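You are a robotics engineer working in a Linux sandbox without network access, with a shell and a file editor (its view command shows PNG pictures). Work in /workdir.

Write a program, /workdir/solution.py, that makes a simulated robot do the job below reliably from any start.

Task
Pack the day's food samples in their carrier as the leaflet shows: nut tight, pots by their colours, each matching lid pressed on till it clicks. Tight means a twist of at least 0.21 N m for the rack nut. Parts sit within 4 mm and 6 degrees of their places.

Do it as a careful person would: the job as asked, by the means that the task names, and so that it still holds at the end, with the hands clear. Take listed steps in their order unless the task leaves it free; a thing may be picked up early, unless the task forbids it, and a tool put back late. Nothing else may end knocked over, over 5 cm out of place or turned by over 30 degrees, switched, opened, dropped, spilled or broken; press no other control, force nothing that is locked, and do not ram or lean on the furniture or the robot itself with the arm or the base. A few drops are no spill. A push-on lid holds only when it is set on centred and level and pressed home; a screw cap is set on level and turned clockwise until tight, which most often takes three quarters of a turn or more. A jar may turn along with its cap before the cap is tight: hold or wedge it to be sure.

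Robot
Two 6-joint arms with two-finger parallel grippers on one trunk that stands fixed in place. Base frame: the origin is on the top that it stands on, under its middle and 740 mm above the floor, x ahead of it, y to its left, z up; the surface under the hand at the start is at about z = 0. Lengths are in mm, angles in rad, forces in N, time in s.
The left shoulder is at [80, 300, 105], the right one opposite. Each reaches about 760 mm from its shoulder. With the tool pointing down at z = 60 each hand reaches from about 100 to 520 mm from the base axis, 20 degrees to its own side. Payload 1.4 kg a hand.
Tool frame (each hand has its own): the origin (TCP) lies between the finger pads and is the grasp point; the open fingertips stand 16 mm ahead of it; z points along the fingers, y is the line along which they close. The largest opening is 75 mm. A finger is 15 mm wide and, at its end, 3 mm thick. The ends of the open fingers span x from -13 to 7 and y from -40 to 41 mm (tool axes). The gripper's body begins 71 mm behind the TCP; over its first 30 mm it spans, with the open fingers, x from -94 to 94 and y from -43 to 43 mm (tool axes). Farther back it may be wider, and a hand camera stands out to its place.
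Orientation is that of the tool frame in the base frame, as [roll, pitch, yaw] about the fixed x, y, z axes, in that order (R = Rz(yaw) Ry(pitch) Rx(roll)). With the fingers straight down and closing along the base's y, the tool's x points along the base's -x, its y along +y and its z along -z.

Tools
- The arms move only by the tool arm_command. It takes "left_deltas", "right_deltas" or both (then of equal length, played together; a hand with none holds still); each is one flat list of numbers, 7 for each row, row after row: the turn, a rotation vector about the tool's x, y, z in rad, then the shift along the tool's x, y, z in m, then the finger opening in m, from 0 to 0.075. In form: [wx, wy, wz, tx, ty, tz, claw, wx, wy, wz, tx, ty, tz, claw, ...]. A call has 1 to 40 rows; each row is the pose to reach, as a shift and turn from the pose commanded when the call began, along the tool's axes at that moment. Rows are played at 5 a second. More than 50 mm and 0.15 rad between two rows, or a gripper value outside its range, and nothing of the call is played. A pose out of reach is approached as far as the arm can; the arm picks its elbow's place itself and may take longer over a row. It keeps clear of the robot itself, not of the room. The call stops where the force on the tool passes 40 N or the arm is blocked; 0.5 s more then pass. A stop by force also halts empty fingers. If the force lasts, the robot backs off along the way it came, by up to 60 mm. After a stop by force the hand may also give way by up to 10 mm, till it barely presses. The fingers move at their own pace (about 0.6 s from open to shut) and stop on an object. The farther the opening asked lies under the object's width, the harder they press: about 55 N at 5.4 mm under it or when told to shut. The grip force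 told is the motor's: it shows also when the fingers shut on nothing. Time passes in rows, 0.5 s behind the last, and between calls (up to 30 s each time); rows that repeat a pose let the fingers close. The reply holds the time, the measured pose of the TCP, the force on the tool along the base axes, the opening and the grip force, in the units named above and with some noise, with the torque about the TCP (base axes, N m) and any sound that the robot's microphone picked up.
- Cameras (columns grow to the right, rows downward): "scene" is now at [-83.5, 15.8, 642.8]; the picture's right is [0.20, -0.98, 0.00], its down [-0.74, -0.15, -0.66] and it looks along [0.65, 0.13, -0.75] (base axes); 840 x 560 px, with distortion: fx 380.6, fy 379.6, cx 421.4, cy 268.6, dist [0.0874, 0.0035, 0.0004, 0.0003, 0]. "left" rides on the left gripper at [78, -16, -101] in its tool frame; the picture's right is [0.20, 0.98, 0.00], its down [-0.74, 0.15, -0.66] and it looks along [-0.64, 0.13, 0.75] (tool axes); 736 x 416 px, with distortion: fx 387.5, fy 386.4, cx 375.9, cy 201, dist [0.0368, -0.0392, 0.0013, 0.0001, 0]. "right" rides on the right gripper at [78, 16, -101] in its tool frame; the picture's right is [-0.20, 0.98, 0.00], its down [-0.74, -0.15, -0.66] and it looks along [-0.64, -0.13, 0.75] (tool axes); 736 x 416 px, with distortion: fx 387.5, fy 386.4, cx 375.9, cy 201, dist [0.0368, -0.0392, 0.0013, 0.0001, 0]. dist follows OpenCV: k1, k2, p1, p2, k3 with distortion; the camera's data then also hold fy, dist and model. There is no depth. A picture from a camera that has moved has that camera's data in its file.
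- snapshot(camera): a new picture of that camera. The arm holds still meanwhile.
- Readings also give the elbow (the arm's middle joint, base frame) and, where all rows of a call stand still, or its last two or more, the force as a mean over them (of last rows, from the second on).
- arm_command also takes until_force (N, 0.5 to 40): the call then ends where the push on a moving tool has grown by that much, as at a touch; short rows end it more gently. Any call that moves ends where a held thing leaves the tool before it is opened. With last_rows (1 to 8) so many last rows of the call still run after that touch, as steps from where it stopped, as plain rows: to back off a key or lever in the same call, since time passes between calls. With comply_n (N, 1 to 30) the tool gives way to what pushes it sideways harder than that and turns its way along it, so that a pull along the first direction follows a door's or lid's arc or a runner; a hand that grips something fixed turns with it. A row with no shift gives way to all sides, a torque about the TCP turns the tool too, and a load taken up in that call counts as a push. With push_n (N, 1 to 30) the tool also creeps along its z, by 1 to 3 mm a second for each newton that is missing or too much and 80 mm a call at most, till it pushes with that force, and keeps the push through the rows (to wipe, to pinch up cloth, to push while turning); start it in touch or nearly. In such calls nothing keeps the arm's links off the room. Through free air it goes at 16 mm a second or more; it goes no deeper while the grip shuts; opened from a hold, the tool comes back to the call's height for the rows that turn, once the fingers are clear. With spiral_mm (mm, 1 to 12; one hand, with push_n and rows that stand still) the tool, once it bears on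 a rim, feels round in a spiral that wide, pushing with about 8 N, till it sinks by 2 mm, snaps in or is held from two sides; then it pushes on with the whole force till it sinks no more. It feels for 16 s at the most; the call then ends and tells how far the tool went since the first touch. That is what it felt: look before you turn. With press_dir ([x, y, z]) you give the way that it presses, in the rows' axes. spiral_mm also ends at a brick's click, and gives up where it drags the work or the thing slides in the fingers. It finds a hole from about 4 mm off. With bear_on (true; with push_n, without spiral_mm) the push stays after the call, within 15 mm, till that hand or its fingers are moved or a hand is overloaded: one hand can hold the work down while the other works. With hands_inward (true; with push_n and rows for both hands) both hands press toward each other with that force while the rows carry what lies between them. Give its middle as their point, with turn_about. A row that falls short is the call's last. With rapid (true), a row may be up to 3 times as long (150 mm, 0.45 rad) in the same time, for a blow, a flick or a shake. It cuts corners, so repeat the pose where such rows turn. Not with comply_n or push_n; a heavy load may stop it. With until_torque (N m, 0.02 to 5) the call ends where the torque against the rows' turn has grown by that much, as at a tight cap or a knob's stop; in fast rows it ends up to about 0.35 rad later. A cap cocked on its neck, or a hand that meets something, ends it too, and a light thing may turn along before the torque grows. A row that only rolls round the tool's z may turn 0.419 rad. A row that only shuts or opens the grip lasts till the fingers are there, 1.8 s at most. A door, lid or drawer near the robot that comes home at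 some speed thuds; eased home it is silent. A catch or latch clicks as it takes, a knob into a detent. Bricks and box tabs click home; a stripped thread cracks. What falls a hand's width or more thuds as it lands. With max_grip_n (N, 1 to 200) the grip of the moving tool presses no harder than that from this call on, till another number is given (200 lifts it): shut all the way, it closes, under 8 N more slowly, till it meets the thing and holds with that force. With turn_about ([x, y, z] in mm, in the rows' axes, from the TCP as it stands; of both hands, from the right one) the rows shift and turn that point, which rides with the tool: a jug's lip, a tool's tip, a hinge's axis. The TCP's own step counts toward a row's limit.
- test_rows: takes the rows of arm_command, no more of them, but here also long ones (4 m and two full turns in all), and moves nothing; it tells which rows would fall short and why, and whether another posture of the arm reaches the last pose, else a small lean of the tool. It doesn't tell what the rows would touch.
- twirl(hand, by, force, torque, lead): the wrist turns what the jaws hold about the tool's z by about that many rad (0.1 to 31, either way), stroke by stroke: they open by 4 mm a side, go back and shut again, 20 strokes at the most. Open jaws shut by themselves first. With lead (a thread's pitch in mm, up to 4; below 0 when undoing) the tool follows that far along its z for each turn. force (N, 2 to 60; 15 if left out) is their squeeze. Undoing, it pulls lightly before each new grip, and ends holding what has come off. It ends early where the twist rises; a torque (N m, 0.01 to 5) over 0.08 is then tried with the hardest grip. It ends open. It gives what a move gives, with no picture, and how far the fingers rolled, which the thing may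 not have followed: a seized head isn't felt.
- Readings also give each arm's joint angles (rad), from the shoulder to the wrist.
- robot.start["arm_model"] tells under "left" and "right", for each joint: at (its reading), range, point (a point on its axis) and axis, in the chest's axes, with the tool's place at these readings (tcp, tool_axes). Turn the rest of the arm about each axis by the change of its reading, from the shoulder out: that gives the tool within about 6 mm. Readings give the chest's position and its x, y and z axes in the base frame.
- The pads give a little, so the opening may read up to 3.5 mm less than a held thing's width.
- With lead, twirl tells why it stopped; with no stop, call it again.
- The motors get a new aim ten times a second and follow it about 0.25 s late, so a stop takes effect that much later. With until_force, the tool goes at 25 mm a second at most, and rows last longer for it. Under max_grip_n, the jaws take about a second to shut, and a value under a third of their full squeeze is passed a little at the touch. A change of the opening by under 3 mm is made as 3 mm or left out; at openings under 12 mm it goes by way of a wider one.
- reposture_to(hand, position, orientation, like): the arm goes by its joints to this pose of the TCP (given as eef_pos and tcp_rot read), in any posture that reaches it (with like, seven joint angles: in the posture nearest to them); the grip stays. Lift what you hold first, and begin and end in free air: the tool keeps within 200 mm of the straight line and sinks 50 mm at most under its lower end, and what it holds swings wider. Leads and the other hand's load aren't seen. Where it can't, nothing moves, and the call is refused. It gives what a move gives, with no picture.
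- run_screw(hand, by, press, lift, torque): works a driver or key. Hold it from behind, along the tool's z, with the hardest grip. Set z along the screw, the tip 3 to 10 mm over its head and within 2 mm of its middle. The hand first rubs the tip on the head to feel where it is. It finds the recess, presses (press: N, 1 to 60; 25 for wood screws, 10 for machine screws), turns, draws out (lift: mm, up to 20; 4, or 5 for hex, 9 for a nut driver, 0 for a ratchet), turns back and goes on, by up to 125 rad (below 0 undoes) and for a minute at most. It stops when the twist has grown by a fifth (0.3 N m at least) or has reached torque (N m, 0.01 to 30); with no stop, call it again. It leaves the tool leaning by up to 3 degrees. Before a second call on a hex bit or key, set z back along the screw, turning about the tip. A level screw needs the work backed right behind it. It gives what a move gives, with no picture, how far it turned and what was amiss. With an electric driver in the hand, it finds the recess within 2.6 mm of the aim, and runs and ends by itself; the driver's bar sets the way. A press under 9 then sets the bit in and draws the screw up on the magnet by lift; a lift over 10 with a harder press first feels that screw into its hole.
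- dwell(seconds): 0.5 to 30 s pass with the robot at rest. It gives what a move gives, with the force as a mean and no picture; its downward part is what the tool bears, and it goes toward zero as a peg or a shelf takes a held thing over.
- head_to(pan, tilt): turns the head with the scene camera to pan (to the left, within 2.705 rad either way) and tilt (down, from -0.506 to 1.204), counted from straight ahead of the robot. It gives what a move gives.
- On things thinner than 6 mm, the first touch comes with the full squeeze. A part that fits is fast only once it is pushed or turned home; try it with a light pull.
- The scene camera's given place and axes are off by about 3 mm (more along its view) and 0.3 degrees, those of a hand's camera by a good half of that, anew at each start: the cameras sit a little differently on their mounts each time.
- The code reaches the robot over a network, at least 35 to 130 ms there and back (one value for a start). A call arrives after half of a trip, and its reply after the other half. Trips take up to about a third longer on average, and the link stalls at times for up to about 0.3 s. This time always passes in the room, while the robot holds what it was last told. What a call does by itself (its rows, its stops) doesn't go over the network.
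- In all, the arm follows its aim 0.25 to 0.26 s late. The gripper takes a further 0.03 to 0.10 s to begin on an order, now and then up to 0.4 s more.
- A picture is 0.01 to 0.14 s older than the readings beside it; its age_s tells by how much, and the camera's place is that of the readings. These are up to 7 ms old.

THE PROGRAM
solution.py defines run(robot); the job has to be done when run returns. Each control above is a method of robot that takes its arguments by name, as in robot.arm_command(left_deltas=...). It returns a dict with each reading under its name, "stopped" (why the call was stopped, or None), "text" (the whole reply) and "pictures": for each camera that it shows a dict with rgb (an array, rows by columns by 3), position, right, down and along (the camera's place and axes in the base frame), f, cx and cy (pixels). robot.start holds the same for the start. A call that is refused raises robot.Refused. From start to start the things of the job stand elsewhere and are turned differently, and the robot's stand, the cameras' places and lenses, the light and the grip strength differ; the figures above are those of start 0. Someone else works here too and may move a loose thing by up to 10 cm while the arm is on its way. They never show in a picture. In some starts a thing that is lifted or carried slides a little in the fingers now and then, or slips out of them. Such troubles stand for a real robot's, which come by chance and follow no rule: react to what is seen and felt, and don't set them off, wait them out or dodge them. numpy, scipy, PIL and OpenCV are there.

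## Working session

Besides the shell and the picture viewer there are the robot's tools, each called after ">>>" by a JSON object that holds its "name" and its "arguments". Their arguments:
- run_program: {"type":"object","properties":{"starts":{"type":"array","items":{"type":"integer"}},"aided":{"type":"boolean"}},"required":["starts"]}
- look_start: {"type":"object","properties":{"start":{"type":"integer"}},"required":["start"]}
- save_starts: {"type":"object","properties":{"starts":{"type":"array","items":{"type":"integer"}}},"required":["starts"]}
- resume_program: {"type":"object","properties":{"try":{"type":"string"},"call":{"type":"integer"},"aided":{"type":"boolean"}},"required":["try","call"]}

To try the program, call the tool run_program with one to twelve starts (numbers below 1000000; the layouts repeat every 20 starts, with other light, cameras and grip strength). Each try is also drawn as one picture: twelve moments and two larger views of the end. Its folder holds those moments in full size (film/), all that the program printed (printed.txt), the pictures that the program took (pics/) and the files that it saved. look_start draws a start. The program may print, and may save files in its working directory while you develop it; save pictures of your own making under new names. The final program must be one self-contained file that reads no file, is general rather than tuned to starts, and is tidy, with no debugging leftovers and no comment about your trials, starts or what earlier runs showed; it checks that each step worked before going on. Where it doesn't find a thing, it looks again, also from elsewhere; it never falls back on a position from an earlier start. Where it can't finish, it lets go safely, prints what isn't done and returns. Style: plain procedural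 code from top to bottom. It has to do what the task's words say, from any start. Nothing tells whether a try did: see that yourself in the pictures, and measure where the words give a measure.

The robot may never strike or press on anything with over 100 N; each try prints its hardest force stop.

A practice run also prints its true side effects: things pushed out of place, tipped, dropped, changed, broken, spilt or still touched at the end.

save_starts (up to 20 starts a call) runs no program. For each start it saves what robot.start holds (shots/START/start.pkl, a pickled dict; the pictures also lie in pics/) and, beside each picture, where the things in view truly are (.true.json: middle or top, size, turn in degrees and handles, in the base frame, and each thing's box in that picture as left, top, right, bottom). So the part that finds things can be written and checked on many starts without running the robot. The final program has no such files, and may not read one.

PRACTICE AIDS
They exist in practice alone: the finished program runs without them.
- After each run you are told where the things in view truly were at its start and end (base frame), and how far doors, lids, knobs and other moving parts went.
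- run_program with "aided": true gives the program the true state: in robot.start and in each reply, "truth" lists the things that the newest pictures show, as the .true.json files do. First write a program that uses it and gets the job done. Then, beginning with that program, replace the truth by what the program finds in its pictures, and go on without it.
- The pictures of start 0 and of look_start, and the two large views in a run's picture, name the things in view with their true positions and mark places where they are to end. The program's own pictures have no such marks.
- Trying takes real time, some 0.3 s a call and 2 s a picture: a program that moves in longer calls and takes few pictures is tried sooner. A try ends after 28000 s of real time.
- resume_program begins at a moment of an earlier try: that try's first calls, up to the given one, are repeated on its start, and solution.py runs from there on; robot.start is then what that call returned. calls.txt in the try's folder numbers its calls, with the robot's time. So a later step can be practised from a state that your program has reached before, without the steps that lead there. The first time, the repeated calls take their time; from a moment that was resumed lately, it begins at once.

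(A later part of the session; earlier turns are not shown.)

```bash
cd /workdir && wc -l src/*.py dev/*.py && cat src/a_head.py src/b_shapes.py src/c_filter.py
```

```text
    85 src/a_head.py
   213 src/b_shapes.py
   205 src/c_filter.py
   303 src/d_vision.py
   160 src/e_move.py
   184 src/f_plan.py
    96 src/g_find.py
   330 src/h_job.py
    42 dev/base.py
    25 dev/c1.py
    46 dev/cal.py
    71 dev/cal2.py
    58 dev/common.py
     9 dev/f1.py
    36 dev/f2.py
    35 dev/k1.py
    22 dev/k2.py
    11 dev/k3.py
    40 dev/kin.py
    17 dev/layouts.py
    38 dev/m1.py
    18 dev/m2.py
    22 dev/m3.py
    11 dev/mont.py
    46 dev/t1.py
    16 dev/t10.py
    19 dev/t2.py
    11 dev/t3.py
    30 dev/t4.py
    12 dev/t5.py
    17 dev/t6.py
    33 dev/t7.py
    12 dev/t8.py
    14 dev/t9.py
    24 dev/v.py
   106 dev/vis0.py
    54 dev/wrap.py
     1 dev/x0.py
    28 dev/x1.py
    22 dev/x10.py
    16 dev/x2.py
    26 dev/x3.py
    25 dev/x4.py
    19 dev/x5.py
    33 dev/x6.py
    33 dev/x7.py
    17 dev/x8.py
    15 dev/x9.py
    17 dev/zoom.py
  2723 total
"""Pack the day's food samples in their carrier.

The leaflet's order is followed: two cold packs, the rack, its nut, four pots, four lids.

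The arms' readings are some millimetres and degrees off, so a Kalman filter holds the pose of every
thing and camera together with the errors of both arms.  Each picture corrects it, by matching the
known outlines of the things to the edges in the picture.  Every grasp and every setting down is
aimed from a fresh picture and checked in another.

Lengths are in mm, angles in rad.  Poses are 4x4 matrices; a thing's frame is at the middle of its foot.
"""
import itertools
from types import SimpleNamespace as Record

import cv2
import numpy as np
from scipy.linalg import block_diag
from scipy.spatial import ConvexHull
from scipy.spatial.transform import Rotation

DEG = np.pi / 180
UP = np.array([0.0, 0.0, 1.0])
inv = np.linalg.inv
norm = np.linalg.norm

# All that is known of the robot and the room; set_up() fills it.
world = Record()


class Setback(Exception):
    """A step didn't work; the text tells how."""


# ------------------------------------------------------------------------------------------ poses

def pose(shift=(0, 0, 0), turn=(0, 0, 0)):
    """The pose, or poses, with this shift and rotation vector."""
    shift, turn = np.broadcast_arrays(np.asarray(shift, float), np.asarray(turn, float))
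    T = np.zeros(shift.shape[:-1] + (4, 4))
    T[..., :3, :3] = Rotation.from_rotvec(np.array(turn).reshape(-1, 3)).as_matrix().reshape(turn.shape + (3,))
    T[..., :3, 3] = shift
    T[..., 3, 3] = 1
    return T


def pose_of(position, rotation):
    return pose(position, Rotation.from_matrix(rotation).as_rotvec())


def nudge(twist):
    return pose(twist[..., :3], twist[..., 3:])


def twist_of(T):
    return np.concatenate([T[..., :3, 3], Rotation.from_matrix(T[..., :3, :3]).as_rotvec()], -1)


def apply(T, points):
    """Points moved by one pose or by each of several."""
    return np.asarray(points, float) @ np.swapaxes(T[..., :3, :3], -1, -2) + T[..., None, :3, 3]


def adjoint(T):
    """Carries a twist given in the frame T over to the frame that T is given in."""
    R = T[:3, :3]
    return np.block([[R, np.cross(T[:3, 3], R.T).T], [np.zeros((3, 3)), R]])


def unit(v):
    v = np.asarray(v, float)
    return v / np.maximum(norm(v, axis=-1, keepdims=True), 1e-9)


def yaw_of(T):
    return np.arctan2(T[1, 0], T[0, 0])


def tilt_of(T):
    return np.arccos(np.clip(T[2, 2], -1, 1))


def wrap(angle, period=2 * np.pi):
    return (angle + period / 2) % period - period / 2


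# ----------------------------------------------------------------------------------------- shapes

# The corner of the carrier (signs of x and y) that bears each colour's label.
CORNERS = {'red': (-1, 1), 'blue': (1, 1), 'green': (-1, -1), 'yellow': (1, -1)}
HOLE_X, HOLE_Y = 46.1, 40.1
PIN_X, PIN_TOP, STUD_TOP = 89.2, 63.7, 105.0
FLOOR_TOP, PACK_TOP, WALL_TOP, TUBE_TOP, THREAD_START = 10.0, 32.0, 50.0, 91.0, 98.5
POCKET_Y, LID_REST = 40.0, 60.0
HALF_WIDTH = {'tray': 110.0, 'carrier': 95.0, 'pack': 25.0, 'rack': 67.5, 'nut': 14.0, 'pot': 22.8, 'lid': 25.05}
REST_HEIGHT = {'tray': 0.0, 'carrier': 0.0, 'pack': 4.0, 'rack': 12.0, 'nut': 4.0, 'pot': 4.0, 'lid': 4.0}
# The turn after which a thing looks the same again; round things have none.
SYMMETRY = {'tray': np.pi, 'carrier': 2 * np.pi, 'pack': np.pi, 'rack': np.pi}

# How the colour steps across an outline, from outside to inside; 'any' takes every step.
STEPS = {'any': (0, 0, 0), 'light': (1, 1, 1), 'dark': (-1, -1, -1), 'ice': (-.8, .1, .7),
         'red': (1, -.5, -.5), 'green': (-.5, 1, -.5), 'blue': (-.7, -.1, .8), 'yellow': (.5, .5, -1)}
STEP_NAMES = list(STEPS)
STEP_WEIGHTS = unit(list(STEPS.values()))
HUES = {'red': 4 * DEG, 'yellow': 49 * DEG, 'green': 128 * DEG, 'blue': -138 * DEG, 'ice': -159 * DEG,
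        'food': 52 * DEG}


def outline_points(points, along, outward, step):
    """Rows of an outline: the point, the way along the outline, the way out of it, the colour step."""
    points, along, outward = np.broadcast_arrays(points, unit(along), np.asarray(outward, float))
    return np.c_[points, along, outward, np.full(len(points), STEP_NAMES.index(step))]


def line(a, b, outward, step, count):
    way = np.subtract(b, a)
    return outline_points(a + way * (np.arange(count)[:, None] + .5) / count, way, outward, step)


def rectangle(xs, ys, z, step, count_x, count_y):
    (x0, x1), (y0, y1) = sorted(xs), sorted(ys)
    return np.vstack([line((x0, y0, z), (x1, y0, z), (0, -1, 0), step, count_x),
                      line((x0, y1, z), (x1, y1, z), (0, 1, 0), step, count_x),
                      line((x0, y0, z), (x0, y1, z), (-1, 0, 0), step, count_y),
                      line((x1, y0, z), (x1, y1, z), (1, 0, 0), step, count_y)])


def circle(centre, radius, step, count, near=None, far=None, outward=None):
    """A level circle: all of it, or only the half near to a point, or the half far from it."""
    angle = np.arange(count) * 2 * np.pi / count
    spoke = np.c_[np.cos(angle), np.sin(angle), np.zeros(count)]
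    rows = outline_points(centre + radius * spoke, np.cross(UP, spoke), spoke if outward is None else outward, step)
    for eye, side in ((near, 1), (far, -1)):
        if eye is not None:
            rows = rows[side * np.sum(unit(eye[:2] - rows[:, :2]) * spoke[:, :2], 1) > .15]
    return rows


def flanks(x, radius, z0, z1, step, count, eye):
    """The two straight sides of an upright cylinder, as seen from eye."""
    middle = np.arctan2(eye[1], eye[0] - x)
    half = np.arccos(min(1, radius / max(np.hypot(eye[1], eye[0] - x), 1)))
    spokes = [np.array([np.cos(a), np.sin(a), 0]) for a in (middle - half, middle + half)]
    return np.vstack([line((x, 0, z0) + radius * s, (x, 0, z1) + radius * s, s, step, count) for s in spokes])


def carrier_outline(eye):
    parts = [rectangle((a * 80.3, a * 98.2), (b * 52.3, b * 94.2), 50.3, colour, 4, 9)
             for colour, (a, b) in CORNERS.items()]
    for a in (-1, 1):
        parts += [line((a * 100, -50, 50.3), (a * 100, 50, 50.3), (a, 0, 0), 'any', 8),
                  line((a * 77.5, -50, 50.3), (a * 77.5, 50, 50.3), (-a, 0, 0), 'any', 8),
                  line((-75, a * 95, 25), (75, a * 95, 25), (0, a, 0), 'any', 10),
                  line((-75, a * 86, 25), (75, a * 86, 25), (0, -a, 0), 'any', 10),
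                  line((a * 58.3, -11, 21), (a * 58.3, 11, 21), (-a, 0, 0), 'any', 3),
                  flanks(a * PIN_X, 4, 52, 62, 'any', 3, eye),
                  circle((a * PIN_X, 0, 50.3), 4, 'any', 8, near=eye),
                  circle((a * PIN_X, 0, PIN_TOP), 3, 'any', 8, far=eye)]
    return parts + [flanks(0, 4, 20, 102, 'any', 12, eye), circle((0, 0, STUD_TOP), 3, 'any', 10, far=eye),
                    circle((0, 0, FLOOR_TOP), 4, 'any', 10, near=eye)]


def pack_outline(eye):
    parts = [rectangle((x - 4, x + 4), (-18, 18), 22, 'light', 1, 7) for x in (-60.2, 0, 60.2)]
    rounding = 5.3
    for side, half, length, count in (((0, 1, 0), 25, 70, 18), ((0, -1, 0), 25, 70, 18),
                                      ((1, 0, 0), 76, 19, 6), ((-1, 0, 0), 76, 19, 6)):
        along = np.cross(UP, side)
        axis = np.multiply(side, half - rounding) + UP * (22 - rounding if eye @ side < half else rounding)
        outward = unit(np.cross(along, eye - axis))
        outward *= np.sign(outward @ side)
        middle = axis + rounding * outward
        parts.append(line(middle - length * along, middle + length * along, outward, 'ice', count))
    return parts


def finger_outline(width):
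    parts = []
    for side in (-1, 1):
        for a, b, outward, count in (((6, 3.36, 12), (6, 6.89, -8), (0, 1, 0), 10),
                                     ((6, 10.29, -18), (6, 20.34, -42), (0, 1, 0), 10),
                                     ((-17.75, .05, 2), (-52.33, 2.4, -36), (-1, -1, 0), 16),
                                     ((5, .9, 16.87), (5, 1.7, 16.87), (0, 0, 1), 2)):
            ends = (np.array([a, b]) + (0, width / 2, 0)) * (1, side, 1)
            parts.append(line(*ends, np.multiply(outward, (1, side, 1)), 'dark', count))
    return parts


def outline(thing, eye):
    """The edges that a thing shows to an eye at this place of the thing's own frame."""
    colour, close = thing.colour, norm(eye) < 400
    if thing.kind == 'carrier':
        parts = carrier_outline(eye)
    elif thing.kind == 'fingers':
        parts = finger_outline(thing.parent.width)
    elif thing.kind == 'pack':
        parts = pack_outline(eye)
    elif thing.kind == 'tray':
        parts = [line((a * 110, -130, z), (a * 110, 130, z), (a, 0, 0), 'dark', 24)
                 for a in (-1, 1) for z in [2 if a * eye[0] > 110 else 9]]
        parts += [line((-95, a * 145, z), (95, a * 145, z), (0, a, 0), 'dark', 18)
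                  for a in (-1, 1) for z in [2 if a * eye[1] > 145 else 9]]
    elif thing.kind == 'rack':
        parts = [circle((a * HOLE_X, b * HOLE_Y, 4.4), 23.5, 'any', 24) for a, b in CORNERS.values()]
        parts += [circle((a * PIN_X, 0, 4.4), 4.7, 'any', 8) for a in (-1, 1)]
        parts += [rectangle((-100, 100), (-67.5, 67.5), 4.4, 'any', 20, 14), circle((0, 0, 41), 10.9, 'any', 16),
                  circle((0, 0, 41), 4.6, 'dark', 10), circle((0, 0, 4.4), 10.9, 'dark', 16, near=eye),
                  flanks(0, 10.9, 6, 38, 'dark', 5, eye)]
    elif thing.kind == 'pot':
        parts = [circle((0, 0, 62.2), 21, 'any' if close else 'yellow', 36, far=eye),
                 flanks(0, 22.8, 39, 53, colour, 3, eye),
                 circle((0, 0, 38.3), 22.8, colour, 36, near=eye, outward=-UP),
                 circle((0, 0, 56), 22.8, colour if close else 'any', 36, near=eye, outward=UP)]
        if close:
            parts += [circle((0, 0, 66), 22.5, 'any', 28, far=eye),
                      circle((0, 0, 0), 20.2, 'any', 28, near=eye, outward=-UP)]
        else:
            parts += [circle((0, 0, 64), 21, 'yellow', 36, near=eye)]
    elif thing.kind == 'lid':
        parts = [circle((0, 0, 12), 25.05, colour, 48, far=eye), circle((0, 0, 12), 25.05, 'any', 36, near=eye),
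                 circle((0, 0, 0), 25.05, colour if close else 'any', 48, near=eye, outward=-UP),
                 flanks(0, 25.05, 2, 10, colour, 2, eye)]
    else:
        parts = [circle((0, 0, 14), 14, 'any', 36), circle((0, 0, 14), 4.1, 'dark', 12),
                 circle((0, 0, 0), 14, 'dark', 36, near=eye, outward=-UP)]
    rows = np.vstack(parts)
    rows[:, 3:6] *= np.sign(np.sum(np.cross(rows[:, 3:6], rows[:, 6:9]) * (eye - rows[:, :3]), 1))[:, None]
    return rows


def patches(thing, eye):
    """Points of a thing whose hue is known, and those hues."""
    if thing.kind == 'carrier':
        spots = [((a * x, b * y, 50.3), colour) for colour, (a, b) in CORNERS.items()
                 for x, y in ((89, 58), (85, 73), (93, 73), (89, 88))]
    elif thing.kind == 'pack':
        spots = [((x, y, 22), 'ice') for x in (-69, -45, -15, 15, 45, 69) for y in (-14, 14)]
    elif thing.kind == 'lid':
        spots = [((*spot[:2], 12), thing.colour) for spot in circle((0, 0, 0), 18, 'any', 12)]
    elif thing.kind == 'pot':
        spots = [(spot[:3], thing.colour) for spot in circle((0, 0, 46), 22.8, 'any', 20, near=eye)]
        spots += [(spot[:3], 'food') for spot in circle((0, 0, 62.2), 12, 'any', 6)]
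    else:
        spots = []
    return np.array([spot for spot, _ in spots]).reshape(-1, 3), np.array([HUES[hue] for _, hue in spots])


def solid(points):
    """The convex hull of these points."""
    hull = ConvexHull(np.array(list(points), float))
    return Record(planes=np.unique(hull.equations.round(6), axis=0), corners=hull.points,
                  faces=hull.points[hull.simplices])


def skin(solids):
    """Points all over the surface of solids, some 6 mm apart."""
    points = []
    for face in np.vstack([part.faces for part in solids]):
        n = int(norm(face - np.roll(face, 1, 0), axis=1).max() / 5) + 1
        points.append(np.array([(i, j, n - i - j) for i in range(n + 1) for j in range(n + 1 - i)]) / n @ face)
    points = np.vstack(points)
    return np.vstack([points[np.unique(points // 6, axis=0, return_index=True)[1]]] + [part.corners for part in solids])


def block(xs, ys, zs):
    return solid(itertools.product(xs, ys, zs))


def drum(radius, z0, z1, x=0):
    return solid(np.vstack([circle((x, 0, z), radius * 1.02, 'any', 12)[:, :3] for z in (z0, z1)]))


SOLIDS = {
    'tray': [block((a * 106, a * 110), (-145, 145), (0, 10)) for a in (-1, 1)]
            + [block((-110, 110), (a * 141, a * 145), (0, 10)) for a in (-1, 1)],
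    'carrier': [block((a * 77.5, a * 100), (-95, 95), (0, WALL_TOP)) for a in (-1, 1)]
               + [block((-78, 78), (a * 86, a * 95), (0, 25)) for a in (-1, 1)]
               + [drum(4, WALL_TOP, PIN_TOP, a * PIN_X) for a in (-1, 1)]
               + [drum(4, 0, STUD_TOP), block((-100, 100), (-95, 95), (0, FLOOR_TOP))],
    'pack': [solid(point for x, y, z in ((76, 25, (4, 18)), (72, 21, (0, 22)))
                   for point in itertools.product((-x, x), (-y, y), z))],
    'rack': [block((-100, 100), (-67.5, 67.5), (0, 4.4)), drum(10.9, 0, 41)],
    'nut': [drum(14, 0, 14)],
    'pot': [drum(21, 0, 62.2)],
    'lid': [drum(25.05, 0, 12)],
}

# Cuts through a finger, from its tip up: tool z, the span in x, the span in y outward from the pad.
FINGER_CUTS = ((16.5, (-5.4, 5.4), (0, 2.6)), (-12, (-31, 6), (0, 7.8)), (-52, (-67, 6.5), (0, 24.5)),
               (-64, (-78, 7), (0, 24.5)))
FINGER_SOLIDS = [solid((x, y, z) for z, xs, ys in pair for x in xs for y in ys)
                 for pair in zip(FINGER_CUTS, FINGER_CUTS[1:])]
# The gripper's rail, its motor and the camera on its stalk: spans in the tool's x, y and z.
HAND_BLOCKS = (((-94, 8), (-62, 62), (-100, -64)), ((-80, -8), (-36, 36), (-200, -100)),
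               ((8, 60), (-24, 24), (-135, -95)), ((60, 96), (-36, 36), (-135, -84)))
HAND_SOLIDS = [block(*spans) for spans in HAND_BLOCKS]
FINGER_SKIN, HAND_SKIN = skin(FINGER_SOLIDS), skin(HAND_SOLIDS)


# ------------------------------------------------------------------------------------- kinematics

JOINT_AXES = np.array([(0, 0, 1), (0, 1, 0), (0, 1, 0), (0, 1, 0), (1, 0, 0), (0, 0, 1)], float)
# How far each joint trails its command through friction.
LAGS = np.array([6.5, 17, 14, 12, 13, 13]) * 1e-3
# How hard each joint pulls toward its command, in N m a rad.
STIFFNESS = np.array([80, 80, 80, 10, 10, 10])
LINK_MASSES = np.array([0, .7, 1.2, .9, .4, .8, .3])


def chain(arm, q):
    """The poses of the six joints and of the tool, in the frame of the arm's foot."""
    steps = pose(arm.links, np.vstack([JOINT_AXES * np.asarray(q)[:, None], (0, 0, 0)]))
    return np.array(list(itertools.accumulate(steps, np.matmul)))


def joints_for(arm, T):
    """The joint angles that put the tool at T (in the frame of the arm's foot); NaN if out of reach."""
    upper, fore, wrist = arm.links[2:5, 2]
    R = T[..., :3, :3]
    x, y, z = np.moveaxis(T[..., :3, 3] - R @ arm.links[6], -1, 0)
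    swing = np.arctan2(y, x)
    cos, sin = np.cos(swing)[..., None], np.sin(swing)[..., None]
    ahead, across = cos * R[..., 0, :] + sin * R[..., 1, :], cos * R[..., 1, :] - sin * R[..., 0, :]
    pitch = np.arctan2(ahead[..., 2], R[..., 2, 2]) % (2 * np.pi)
    out = np.hypot(x, y) - arm.links[1, 0] - wrist * np.sin(pitch)
    high = z - arm.links[1, 2] - wrist * np.cos(pitch)
    bend = (out ** 2 + high ** 2 - upper ** 2 - fore ** 2) / (2 * upper * fore)
    elbow = np.arccos(np.where(np.abs(bend) < 1, bend, np.nan))
    shoulder = np.arctan2(out, high) - np.arctan2(fore * np.sin(elbow), upper + fore * np.cos(elbow))
    return np.stack([swing, shoulder, elbow, pitch - shoulder - elbow, -np.arcsin(across[..., 2]),
                     np.arctan2(across[..., 0], across[..., 1])], -1)


def joint_twists(links):
    """How each joint moves what it carries, as twists in the frame that the links are given in."""
    axes = np.einsum('jab,jb->ja', links[:6, :3, :3], JOINT_AXES)
    return np.vstack([np.cross(links[:6, :3, 3], axes).T, axes.T])


def weight_torques(arm, q, masses):
    """The torques (N m) on the joints from masses (kg) at the joints and at the tool."""
    links = chain(arm, q)
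    places, axes = links[:, :3, 3], joint_twists(links)[3:].T
    moments = np.cross(places[None] - places[:6, None], -9.8e-3 * UP) * masses[:, None]
    return np.einsum('jmk,jk,jm->j', moments, axes, np.triu(np.ones((6, 7))))


def error_terms(arm, q, play):
    """How the true joint angles differ from those read: by an offset, play in the gears, bending and drift."""
    return np.hstack([np.eye(6), np.diag(play), np.diag(weight_torques(arm, q, LINK_MASSES)), np.eye(6)])


# ----------------------------------------------------------------------------------------- filter

DRIFT = 1.2e-3


def add_unknowns(sigmas):
    first = len(world.cov)
    world.cov = block_diag(world.cov, np.diag(np.square(sigmas)))
    return slice(first, len(world.cov))


def spread(mm, degrees):
    """Standard deviations of a twist; each part is one number, or three for x, y and z."""
    return np.r_[np.broadcast_to(mm, 3), np.broadcast_to(degrees, 3) * DEG]


def add_frame(kind, parent, T, sigmas, **more):
    """A frame whose pose on its parent is unknown by a twist of the given spread."""
    frame = Record(kind=kind, parent=parent, T=T, columns=add_unknowns(sigmas), **more)
    world.frames.append(frame)
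    return frame


def locate(frame):
    """A frame's pose in the room, and the twist by which each unknown moves it."""
    if frame is None:
        return np.eye(4), np.zeros((6, len(world.cov)))
    T, slopes = locate(frame.parent)
    if frame.kind == 'hand':
        terms = error_terms(frame, frame.q, frame.play)
        links = T @ chain(frame, frame.q + terms @ frame.errors)
        slopes[:, frame.columns] += joint_twists(links) @ terms
        return links[6], slopes
    T = T @ frame.T
    slopes[:, frame.columns] += adjoint(T)
    return T, slopes


def where(frame):
    return locate(frame)[0]


def relate(frame, viewer):
    """A frame's pose in another, and the twist in its own axes by which each unknown moves it there."""
    (T, slopes), (V, viewer_slopes) = locate(frame), locate(viewer)
    return inv(V) @ T, adjoint(inv(T)) @ (slopes - viewer_slopes)


def correct(frame, viewer, T, information, pull=np.zeros(6)):
    """Take in a measured pose T of a frame in another, with the information and the rest of pull about T."""
    taken = np.zeros(len(world.cov))
    for _ in range(3):
        now, H = relate(frame, viewer)
        gain = world.cov @ H.T @ inv(np.eye(6) + information @ H @ world.cov @ H.T)
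        total = gain @ (pull + information @ (H @ taken - twist_of(inv(T) @ now)))
        for other in world.frames:
            other.T = other.T @ nudge((total - taken)[other.columns])
        for arm in world.arms:
            arm.errors += (total - taken)[arm.columns]
        taken = total
    cov = world.cov - gain @ information @ H @ world.cov
    world.cov = (cov + cov.T) / 2


def assume(frame, parent, T, sigmas):
    """Take in that a frame is at T on another, within the given spread."""
    correct(frame, parent, T, np.diag(1 / np.square(sigmas)))


def loosen(frame, sigmas):
    """Allow that a frame has moved by about this much."""
    world.cov[frame.columns, frame.columns] += np.diag(np.square(sigmas))


def attach(thing, parent):
    """From now on the thing moves with this parent: a hand, another thing, or None for the room."""
    thing.T, H = relate(thing, parent)
    change = np.eye(len(world.cov))
    change[thing.columns] = H
    world.cov = change @ world.cov @ change.T
    thing.parent = parent


def note_joints(arm, q):
    """Take in new joint readings; the farther the arm has gone, the more of its drift is new."""
    kept = np.exp(-norm(q - arm.q) / .6 - np.abs(q - arm.q) / .3)
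    drift = slice(arm.columns.stop - 6, arm.columns.stop)
    arm.errors[-6:] *= kept
    world.cov[drift] *= kept[:, None]
    world.cov[:, drift] *= kept
    world.cov[drift, drift] += np.diag(DRIFT ** 2 * (1 - kept ** 2))
    arm.q = q


def read_pose(reply, name):
    return pose(reply[name + '_eef_pos'], Rotation.from_euler('xyz', reply[name + '_tcp_rot']).as_rotvec())


def camera_pose(picture):
    return pose_of(picture['position'], np.transpose([picture['right'], picture['down'], picture['along']]))


def add_arm(start, name):
    """An arm's record: its build from the robot's own model, its unknown errors and its camera."""
    model = {key: np.array(value, float) for key, value in start['arm_model'][name].items()}
    used = np.ptp(model['range'], axis=1) > 0
    points, axes = model['point'][used] + start['chest position'], model['axis'][used]
    tool = pose_of(model['tcp'] + start['chest position'], model['tool_axes'].T)
    wrist = points[5] + axes[5] * ((points[4] - points[5]) @ axes[5])
    foot = pose(points[0] * (1, 1, 0))
    links = np.array([(0, 0, 0), (norm((points[1] - points[0])[:2]), 0, points[1, 2]),
                      UP * norm(points[2] - points[1]), UP * norm(points[3] - points[2]),
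                      UP * norm(wrist - points[3]), (0, 0, 0), -apply(inv(tool), [wrist])[0]])
    arm = Record(kind='hand', name=name, foot=foot, links=links, errors=np.zeros(24), play=np.zeros(6),
                 parent=add_frame('foot', None, foot, spread((5, 5, 3), (.8, .8, 2))), held=None,
                 width=start[name + '_width'], opening=75.0, side=np.sign(foot[1, 3]))
    arm.columns = add_unknowns(np.r_[np.full(6, 3 * DEG), np.full(6, 1.5e-3), np.full(6, 1.5e-3), np.full(6, DRIFT)])
    arm.errors[6:12] = -1.5e-3
    home = joints_for(arm, inv(foot) @ tool)
    signs = np.sign(np.sum(joint_twists(chain(arm, home))[3:].T * axes, 1))
    arm.limits = np.sort(home[:, None] + signs[:, None] * (model['range'][used] - model['at'][used, None]), 1)
    arm.q = joints_for(arm, inv(foot) @ read_pose(start, name))
    arm.command = arm.q.copy()
    arm.mount = inv(read_pose(start, name)) @ camera_pose(start['pictures'][name])
    arm.camera = add_frame('camera', arm, arm.mount, spread((1.5, 1.5, 2), .2), name=name)
    arm.fingers = add_frame('fingers', arm, np.eye(4), np.zeros(6), name='fingers', colour=None)
    arm.trim, arm.tracked = np.array([0, -6e-3, -2e-3, 0, 0, 0]), False
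    arm.solids = [drum(46, -20, length + 30) for length in links[2:5, 2]]
    return arm


def add_thing(kind, name, colour=None):
    thing = add_frame(kind, None, np.eye(4), np.zeros(6), name=name, colour=colour, found=False, not_at=[],
                      clicked=False, tight=False)
    world.things.append(thing)
    return thing


def set_up(robot):
    vars(world).clear()
    vars(world).update(robot=robot, cov=np.zeros((0, 0)), frames=[], things=[], vacated=[], snaps=0,
                       random=np.random.default_rng(0))
    world.left, world.right = world.arms = [add_arm(robot.start, name) for name in ('left', 'right')]
    world.head = add_frame('head', None, camera_pose(robot.start['pictures']['scene']), np.zeros(6))
    world.scene = add_frame('camera', world.head, np.eye(4), spread((2.5, 2.5, 4), .3), name='scene')
    world.carrier, world.rack = add_thing('carrier', 'carrier'), add_thing('rack', 'rack')
    world.packs = [add_thing('pack', f'cold pack {number}') for number in (1, 2)]
    world.pots = {colour: add_thing('pot', f'{colour} pot', colour) for colour in CORNERS}
    world.lids = {colour: add_thing('lid', f'{colour} lid', colour) for colour in CORNERS}
    world.nut, world.tray = add_thing('nut', 'nut'), add_thing('tray', 'pot tray')
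```

```bash
cd /workdir && cat src/d_vision.py src/e_move.py
```

```text
# ----------------------------------------------------------------------------------------- seeing

# How much of its outline and hues a thing has to show to count as found at a new place.
CLEAR_MERIT = {'tray': .85, 'carrier': .6, 'pack': .6, 'rack': .6, 'nut': .6, 'pot': .52, 'lid': .72}


def bodies(skip=()):
    """All that is known to take up room, as pairs of a pose and the solids in its frame."""
    return [(where(thing), SOLIDS[thing.kind]) for thing in world.things
            if thing.found and not any(thing is other for other in skip)]


def arm_bodies(arm):
    links = where(arm.parent) @ chain(arm, arm.q + error_terms(arm, arm.q, arm.play) @ arm.errors)
    fingers = [links[6] @ np.diag([1, side, 1, 1]) @ pose((0, arm.width / 2, 0)) for side in (-1, 1)]
    return ([(T, FINGER_SOLIDS) for T in fingers] + [(links[6], HAND_SOLIDS)]
            + [(T, [part]) for T, part in zip(links[1:4], arm.solids)])


def hidden(points, eye, blockers, margin):
    """Which points lie behind one of the bodies, as seen from eye."""
    behind = np.zeros(len(points), bool)
    for T, solids in blockers:
        local = np.c_[np.vstack([points, eye]), np.ones(len(points) + 1)] @ inv(T).T
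        for part in solids:
            outside = local @ part.planes.T - margin
            here, there = outside[:-1], outside[-1]
            if there.max() > 0:
                fall = here - there
                crossing = here / np.where(np.abs(fall) < 1e-9, 1e-9, fall)
                enters = np.where(fall >= 0, crossing, 0).max(1)
                behind |= np.maximum(enters, 0) < np.where(fall < 0, crossing, 1).min(1)
    return behind


def develop(camera, picture):
    """A picture made ready for matching."""
    image = cv2.GaussianBlur(np.float32(picture['rgb']), (0, 0), .7)
    soft = cv2.GaussianBlur(image, (0, 0), 1)
    chroma = soft @ np.exp(2j * np.pi * np.arange(3) / 3) / (soft.mean(2) + 8)
    slopes = np.stack([cv2.Sobel(image, -1, *order, scale=1 / 8) for order in ((1, 0), (0, 1))], -1)
    return Record(camera=camera, lens=picture, image=image, chroma=chroma, slopes=slopes, maps={},
                  arms=[body for arm in world.arms for body in arm_bodies(arm)])


def project(view, points):
    """Pixels of points given in the camera's frame; those behind the camera land far outside."""
    lens = view.lens
    depth = np.maximum(points[..., 2], 1)
    x, y = points[..., 0] / depth, points[..., 1] / depth
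    k1, k2, p1, p2, k3 = lens.get('dist', np.zeros(5))
    r = np.minimum(x * x + y * y, 2.5)
    gain = 1 + r * (k1 + r * (k2 + r * k3))
    return np.stack([lens['cx'] + lens['f'] * (x * gain + 2 * p1 * x * y + p2 * (r + 2 * x * x)),
                     lens['cy'] + lens.get('fy', lens['f']) * (y * gain + p1 * (r + 2 * y * y) + 2 * p2 * x * y)], -1)


def project_edges(view, T, edges):
    """Pixels and outward normals of an outline, for one pose in the camera's frame or for many."""
    pixels = project(view, apply(T, edges[:, :3]))
    along = unit(project(view, apply(T, edges[:, :3] + .3 * edges[:, 3:6])) - pixels)
    return pixels, np.stack([along[..., 1], -along[..., 0]], -1)


def pixel_slopes(view, T, points):
    """How the pixels of points move with a twist of their frame."""
    small = np.diag(spread(.1, .05))
    moved = project(view, apply(T @ nudge(small), points)) - project(view, apply(T, points))
    return np.moveaxis(moved, 0, -1) / np.diag(small)


def look_up(picture, pixels):
    column = np.clip(pixels[..., 0] + .5, 0, picture.shape[1] - 1).astype(int)
    return picture[np.clip(pixels[..., 1] + .5, 0, picture.shape[0] - 1).astype(int), column]


def in_sight(view, thing, T, points):
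    """Which points of a thing at T in the camera's frame show in the picture."""
    eye = where(view.camera)
    local = apply(T, points)
    pixels = project(view, local)
    seen = (local[:, 2] > 20) & np.all((pixels > 4) & (pixels < np.subtract(view.image.shape[1::-1], 5)), 1)
    if thing.kind in SOLIDS:
        for blockers, margin in ((view.arms, 1.5), (bodies([thing]), 1), ([(eye @ T, SOLIDS[thing.kind])], -1.2)):
            seen[seen] = ~hidden(apply(eye, local[seen]), eye[:3, 3], blockers, margin)
    return seen


def visible_outline(view, thing, T):
    """The edges of a thing that should show, and their share of all that face the camera."""
    edges = outline(thing, inv(T)[:3, 3])
    seen = in_sight(view, thing, T, edges[:, :3])
    return edges[seen], seen.mean()


def edge_map(view, step, blur):
    """Strength and direction of one kind of colour step in each pixel, as complex numbers, spread out."""
    if (step, blur) not in view.maps:
        if (step, 0) not in view.maps:
            slope = view.slopes[..., 0] + 1j * view.slopes[..., 1]
            if STEP_NAMES[step] == 'any':
                sharp = (slope ** 2).sum(2) / ((np.abs(slope) ** 2).sum(2) + 50)
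            else:
                slope = -slope @ STEP_WEIGHTS[step]
                sharp = slope / np.sqrt(np.abs(slope) ** 2 + 25)
            sharp[[0, -1]] = sharp[:, [0, -1]] = 0
            view.maps[step, 0] = np.float32(np.dstack([sharp.real, sharp.imag]))
        view.maps[step, blur] = cv2.GaussianBlur(view.maps[step, 0], (0, 0), blur).view(np.complex64)[..., 0]
    return view.maps[step, blur]


def edge_scores(view, poses, edges, blur):
    """How well an outline lies on the picture's edges at each of many poses, to within about blur pixels."""
    pixels, normals = project_edges(view, poses, edges)
    facing = normals[..., 0] - 1j * normals[..., 1]
    blur = 2 ** (round(2 * np.log2(np.clip(blur, .7, 16))) / 2)
    total = np.zeros(len(poses))
    for step in np.unique(edges[:, 9]).astype(int):
        some = edges[:, 9] == step
        power = 2 if STEP_NAMES[step] == 'any' else 1
        total += (look_up(edge_map(view, step, blur), pixels[:, some]) * facing[:, some] ** power).real.sum(1)
    return total / len(edges)


def hue_matches(view, T, points, hues):
    chroma = look_up(view.chroma, project(view, apply(T, points)))
    return (np.abs(chroma) > .13) & (np.abs(wrap(np.angle(chroma) - hues)) < np.where(hues == HUES['food'], .65, .4))


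def nearest_edges(view, pixels, normals, steps, reach):
    """For each pixel, how far along its normal the best edge within reach lies, and whether there is one."""
    offsets = np.arange(-reach - 1, reach + 1.1, .5)
    along = normals[:, None, ::-1] * (1, -1)
    line_pixels = pixels[:, None] + offsets[:, None] * normals[:, None]
    profile = np.mean([cv2.remap(view.image, np.float32(line_pixels + side * along), None, cv2.INTER_LINEAR,
                                 borderMode=cv2.BORDER_REPLICATE) for side in (-1, 0, 1)], 0)
    change = profile[:, :-2] - profile[:, 2:]
    weights = STEP_WEIGHTS[steps.astype(int)]
    strength = np.where(weights.any(1)[:, None], np.einsum('nsk,nk->ns', change, weights), norm(change, axis=2))
    before, here, after, offsets = strength[:, :-2], strength[:, 1:-1], strength[:, 2:], offsets[2:-2]
    merit = np.sqrt(np.maximum(here, 0)) * np.exp(-(offsets / reach) ** 2)
    merit *= (here >= before) & (here > after) & (here > 4)
    best = np.arange(len(pixels)), merit.argmax(1)
    shift = .25 * (before - after)[best] / np.minimum((before - 2 * here + after)[best], -1e-6)
    return offsets[best[1]] + np.clip(shift, -.5, .5), merit[best] > 0


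def rough_scores(view, poses, edges, spots, blur):
    """How well a thing's outline and hues agree with the picture at each of many poses."""
    scores = blur * edge_scores(view, poses, edges[::len(edges) // 90 + 1], blur)
    return scores + .5 * hue_matches(view, poses, *spots).mean(1) if len(spots[1]) else scores


def pixel_scatter(view, T, points, cov):
    slopes = pixel_slopes(view, T, points)
    return np.sqrt(np.einsum('nak,kl,nal->', slopes, cov, slopes) / len(points) / 2)


def visible_patches(view, thing, T):
    points, hues = patches(thing, inv(T)[:3, 3])
    seen = in_sight(view, thing, T, points)
    return points[seen], hues[seen]


def rough_twist(view, thing, T, edges, cov):
    """The twist within cov that lays an outline best on the picture, by ever narrower random draws."""
    scatter = pixel_scatter(view, T, edges[:, :3], cov)
    values, vectors = np.linalg.eigh(cov)
    root = vectors * np.sqrt(np.maximum(values, 0))
    best, size, spots = np.zeros((1, 6)), 1.2, visible_patches(view, thing, T)
    while size * scatter > 1.5:
        count = int(np.clip(8 * (size * scatter) ** 2, 300, 6000))
        draws = np.vstack([best, best[np.arange(count) % len(best)] + size * world.random.normal(size=(count, 6))])
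        scores = rough_scores(view, T @ nudge(draws @ root.T), edges, spots, np.clip(size * scatter / 5, 1, 8))
        best = draws[np.argsort(-scores * np.exp(-np.sum(draws ** 2, 1) / 120))[:10]]
        size *= .4
    return root @ best[0]


def match(view, thing, T, cov):
    """Fit a thing's outline to a picture, near the pose T in the camera's frame; None if too little shows."""
    edges, share = visible_outline(view, thing, T)
    if len(edges) < 14:
        return None
    twist = rough_twist(view, thing, T, edges, cov)
    for turn, reach in enumerate((4, 3, 3, 2, 2, 2)):
        at = T @ nudge(twist)
        if turn % 3 == 0:
            edges, share = visible_outline(view, thing, at)
        if len(edges) < 14:
            return None
        pixels, normals = project_edges(view, at, edges)
        misses, exists = nearest_edges(view, pixels, normals, edges[:, 9], reach)
        slopes = np.einsum('na,nak->nk', normals, pixel_slopes(view, at, edges[:, :3]))
        weights = exists / (1 + (misses / (.3 * reach)) ** 2) ** (1 if reach > 2 else 2)
        weights *= 4 * min(1, 16 / max(weights.sum(), 1))
        information, pull = (slopes.T * weights) @ slopes, (slopes.T * weights) @ misses
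        twist = np.linalg.solve(np.eye(6) + cov @ information, cov @ (pull + information @ twist))
    points, hues = visible_patches(view, thing, at)
    right = hue_matches(view, at, points, hues)
    coloured = min([right[hues == hue].mean() for hue in set(hues) if np.sum(hues == hue) > 2] + [.5])
    merit = np.mean(exists & (np.abs(misses) < .9)) * (.5 + coloured)
    return Record(T=at, twist=twist, information=information, pull=pull, share=share, merit=merit)


def likely_poses(view, thing, middle, radius):
    """The few upright poses in the room, within radius of a point, where a picture most suggests a thing."""
    eye = where(view.camera)
    pitch = 7 if thing.kind in SYMMETRY else 3
    places = np.mgrid[90:600:pitch, -500:500:pitch, 0:1].reshape(3, -1).T + UP * REST_HEIGHT[thing.kind]
    places = places[norm(places[:, :2] - middle[:2], axis=1) < radius]
    pixels = project(view, apply(inv(eye), places))
    places = places[np.all((pixels > 0) & (pixels < view.image.shape[1::-1]), 1)]
    if not len(places):
        return []
    sight = eye[:3, 3] - places
    if thing.kind in SYMMETRY:
        yaws = np.arange(0, SYMMETRY[thing.kind], (2 if thing.kind == 'tray' else 6) * DEG)[:, None]
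        local_eye = np.array([1, 1, 5e3])
    else:
        yaws = [np.arctan2(sight[:, 1], sight[:, 0])]
        local_eye = np.array([np.median(norm(sight[:, :2], axis=1)), 0, sight[0, 2]])
    edges, spots = outline(thing, local_eye), patches(thing, local_eye)
    blur = max(1, .45 * pitch * view.lens['f'] / np.median(norm(sight, axis=1)))
    poses, scores = [], []
    for yaw in yaws:
        some = pose(places, yaw[:, None] * UP)
        if len(spots[1]):
            some = some[hue_matches(view, inv(eye) @ some, *spots).mean(1) > .3]
        poses.append(some)
        scores.append(rough_scores(view, inv(eye) @ some, edges, spots, blur))
    poses = np.concatenate(poses)[np.argsort(-np.concatenate(scores))[:4000]]
    for other in world.things:
        beside = other.kind == thing.kind or other.parent is None and 'tray' not in (thing.kind, other.kind)
        if other.found and other is not thing and beside:
            apart = norm(poses[:, :2, 3] - where(other)[:2, 3], axis=1)
            poses = poses[apart > .75 * (HALF_WIDTH[thing.kind] + HALF_WIDTH[other.kind])]
    for place in thing.not_at:
        poses = poses[norm(poses[:, :2, 3] - place, axis=1) > 12]
    best = []
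    while len(poses) and len(best) < 6:
        best.append(poses[0])
        poses = poses[norm(poses[:, :2, 3] - poses[0, :2, 3], axis=1) > 14]
    return best


def search(view, thing, middle=(0, 0), radius=1e3):
    """Look for a thing whose place isn't known, and take it in if it shows clearly."""
    sigmas = spread((3, 3, 1.5), (1, 1, 3))
    fits = [match(view, thing, inv(where(view.camera)) @ T, np.diag(sigmas ** 2))
            for T in likely_poses(view, thing, middle, radius)]
    fits = [fit for fit in fits if fit and fit.share > .45 and fit.merit > CLEAR_MERIT[thing.kind]]
    if fits:
        fit = max(fits, key=lambda fit: fit.merit * fit.share ** .3)
        seen_at = where(view.camera) @ fit.T
        thing.parent, thing.found = None, True
        thing.T = pose((*seen_at[:2, 3], REST_HEIGHT[thing.kind]), UP * yaw_of(seen_at))
        world.cov[thing.columns] = world.cov[:, thing.columns] = 0
        loosen(thing, spread((20, 20, .5), (.3, .3, 10)))
        correct(thing, view.camera, fit.T, fit.information, fit.pull)
    return bool(fits)


def agrees(thing, fit):
    return fit is not None and fit.share > .2 and fit.merit > (.5 if thing.kind in ('pot', 'nut') else .6)


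def follow(view, thing):
    """Correct the filter from how a thing shows near its known place: True, False if it isn't there, None if hidden."""
    T, H = relate(thing, view.camera)
    cov = H @ world.cov @ H.T
    edges, share = visible_outline(view, thing, T)
    if share < .25 or len(edges) < 14:
        return None
    if thing.kind not in ('carrier', 'fingers') and pixel_scatter(view, T, edges[:, :3], cov) > 20:
        return None
    fit = match(view, thing, T, cov + np.diag(spread(.4, .2) ** 2))
    if (not agrees(thing, fit) or fit.merit < .75) and thing.kind != 'fingers':
        wider = match(view, thing, T, cov + np.diag(spread((5, 5, 3), (3, 3, 4)) ** 2))
        if agrees(thing, wider) and (fit is None or wider.merit > fit.merit + .08):
            fit = wider
    if not agrees(thing, fit):
        return False
    surprise = fit.twist @ np.linalg.solve(np.eye(6) + fit.information @ cov, fit.information @ fit.twist)
    if surprise > 30 and thing.kind != 'fingers':
        world.cov[thing.columns, thing.columns] += np.outer(fit.twist, fit.twist) + np.diag(spread(.3, .1) ** 2)
    correct(thing, view.camera, fit.T, fit.information, fit.pull)
    return True


def look(camera):
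    """Take a picture and correct the filter from all known things in it; view.shows tells which were there."""
    view = develop(camera, world.robot.snapshot(camera=camera.name)['pictures'][camera.name])
    if camera is not world.scene and camera.parent.held is None and camera.parent.width > 70:
        follow(view, camera.parent.fingers)
    view.shows = {}
    for thing in world.things:
        if thing.found:
            view.shows[thing.name] = follow(view, thing)
            view.arms = [body for arm in world.arms for body in arm_bodies(arm)]
    return view


# ----------------------------------------------------------------------------------------- moving

# Where a descent begins, beside its line: so the joints that it doesn't use always come from one side.
SIDESTEP = np.array([.015, -.03, 0, 0, .03, .03])
RUN_UP = 24.0


def tool_pose(point, heading, lean):
    """The tool at a point with its camera behind it as seen along heading, and its tips leaning that way."""
    heading, lean = np.asarray(heading, float)[..., None], np.asarray(lean, float)[..., None]
    return pose(point, heading * UP) @ pose(turn=(np.pi - lean) * (0, 1, 0))


def heading_of(T):
    return np.arctan2(-T[..., 0, 1], T[..., 1, 1])


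def spoke(angle):
    return np.stack([np.cos(angle), np.sin(angle), np.zeros_like(angle)], -1)


def bearing(arm, point):
    """The direction and the distance of a point from the arm's foot."""
    x, y = point[:2] - arm.foot[:2, 3]
    return np.arctan2(y, x), np.hypot(x, y)


def raised(T, height):
    return pose(np.multiply.outer(height, UP)) @ T


def readings_for(arm, T):
    """The joint readings at which the tool truly is at T, or at each of several poses."""
    true = joints_for(arm, inv(where(arm.parent)) @ T)
    last = np.nan_to_num(true.reshape(-1, 6)[-1])
    return true - error_terms(arm, last, arm.play) @ arm.errors


def slack(arm, q):
    """The least distance of the joints from their limits; negative where they can't take these angles."""
    return np.nan_to_num(np.minimum(q - arm.limits[:, 0], arm.limits[:, 1] - q).min(-1), nan=-1)


def within_reach(arm, poses):
    """Tool poses tipped outward as little as the joints need, and by how much; inf where no tipping helps."""
    tips = np.arange(0, 41, 2) * DEG
    axes = unit(np.cross(poses[:, :3, 3] - arm.foot[:3, 3], UP))
    tipped = pose(poses[:, None, :3, 3], axes[:, None] * tips[:, None])
    tipped[..., :3, :3] = tipped[..., :3, :3] @ poses[:, None, :3, :3]
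    fits = slack(arm, readings_for(arm, tipped)) > .05
    first = fits.argmax(1)
    return tipped[np.arange(len(poses)), first], np.where(fits.any(1), tips[first], np.inf)


def joint_path(arm, poses):
    poses, tips = within_reach(arm, poses)
    if np.isinf(tips).any():
        raise Setback('out of reach')
    return readings_for(arm, poses)


def note_reply(reply):
    for arm in world.arms:
        note_joints(arm, joints_for(arm, inv(arm.foot) @ read_pose(reply, arm.name)))
        arm.width = reply[arm.name + '_width']
    world.snaps += 'snap' in str(reply.get('heard'))
    return reply


def in_steps(arm, q, waypoints, mm, rad):
    """Joint angles from q through the waypoints, so close that the tool moves at most mm and rad between two."""
    rows = []
    for goal in waypoints:
        tools = np.array([chain(arm, between)[6] for between in np.linspace(q, goal, 4)])
        steps = twist_of(inv(tools[:-1]) @ tools[1:])
        count = 3 * max(norm(steps[:, :3], axis=1).max() / mm, norm(steps[:, 3:], axis=1).max() / rad)
        rows += list(np.linspace(q, goal, int(count) + 2)[1:])
        q = goal
    return rows


def play(arm, commands, **options):
    """Play joint commands as rows of the tool's pose.  After a stop, the commanded pose is known only roughly."""
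    commands = in_steps(arm, arm.command, np.clip(commands, *(arm.limits + (.005, -.005)).T), 47, .14)
    while True:
        some, commands = commands[:40], commands[40:]
        rows = twist_of(inv(chain(arm, arm.command)[6]) @ np.array([chain(arm, q)[6] for q in some]))
        rows = np.c_[rows[:, 3:], rows[:, :3] / 1e3, np.full(len(rows), arm.opening / 1e3)]
        reply = note_reply(world.robot.arm_command(**{arm.name + '_deltas': rows.ravel().tolist()}, **options))
        arm.command = some[-1]
        if reply['stopped'] or 'out of reach' in reply['text']:
            arm.command, arm.tracked = arm.q.copy(), False
            raise Setback(reply['stopped'] or 'the arm fell short')
        if not commands:
            return reply


def take_command(arm, q):
    """Set the commanded pose outright, in free air, so that it is known again."""
    T = arm.foot @ chain(arm, q)[6]
    note_reply(world.robot.reposture_to(hand=arm.name, position=T[:3, 3].tolist(),
                                        orientation=Rotation.from_matrix(T[:3, :3]).as_euler('xyz').tolist()))
    arm.command, arm.tracked = q.copy(), True


def drive(arm, waypoints):
    """Go through joint waypoints, a row each at least, leading each joint by as much as friction makes it trail."""
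    commands, way, anchor = [], np.zeros(6), arm.q
    for row in in_steps(arm, arm.q, waypoints, 35, .11):
        moves = np.abs(row - anchor) > 2.5e-3
        way, anchor = np.where(moves, np.sign(row - anchor), way), np.where(moves, row, anchor)
        commands.append(row + arm.trim + way * LAGS)
    arm.play = np.where(way == 0, arm.play, way)
    return play(arm, commands + [commands[-1]] * 2 + [waypoints[-1] + arm.trim])


def shift_up(arm, height):
    """Go straight up, or down."""
    drive(arm, joint_path(arm, raised(where(arm), np.linspace(0, height, int(abs(height) / 10) + 2)[1:])))


def come_down(arm, T, clear, last):
    """Lower the tool steadily to the height last over T, from a run-up over the height where all is still clear.

    Small steps make the joints stick and jump, but such a descent comes out the same each time.
    """
    now, top = where(arm), clear + RUN_UP
    rise = raised(now, np.arange(10, T[2, 3] + top - now[2, 3], 10))
    heights = np.r_[top, np.linspace(top, last, int((top - last) / 4) + 2)]
    path = joint_path(arm, np.concatenate([rise, raised(T, heights)]))
    path[len(rise):] += np.clip((heights - top) / (.8 * RUN_UP) + 1, 0, 1)[:, None] * SIDESTEP
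    drive(arm, path)
    return path[-1]


def rehearse(arm, aim, clear, last, tolerance, check):
    """Come down in free air and look, till the tool gets to where aim() wants it; learn from each miss."""
    for gain in (1, .8, .6, .5, .5):
        goal = come_down(arm, aim(), clear, last)
        arm.trim = np.clip(arm.trim + gain * np.clip(goal - arm.q, -.02, .02), -.04, .04)
        check()
        miss = where(arm)[:3, 3] - raised(aim(), last)[:3, 3]
        if norm(miss * (1, 1, .4)) < tolerance:
            return
    if norm(miss * (1, 1, .4)) > tolerance + 2.5:
        raise Setback('the hand keeps missing its aim')


def press(arm, q, point, force):
    """From the joint angles q, press a point of the tool straight down, by bending each joint as far as that takes."""
    twists = joint_twists(where(arm.parent) @ chain(arm, q))
    bends = -force * 1e-3 * (twists[2] + np.cross(twists[3:].T, point)[:, 2]) / STIFFNESS
    return play(arm, [(arm.command + q + arm.trim + bends) / 2] + [q + arm.trim + bends] * 3)


def set_fingers(arm, opening, squeeze=200):
    arm.opening = opening
    play(arm, [arm.command] * 4, max_grip_n=squeeze)
```

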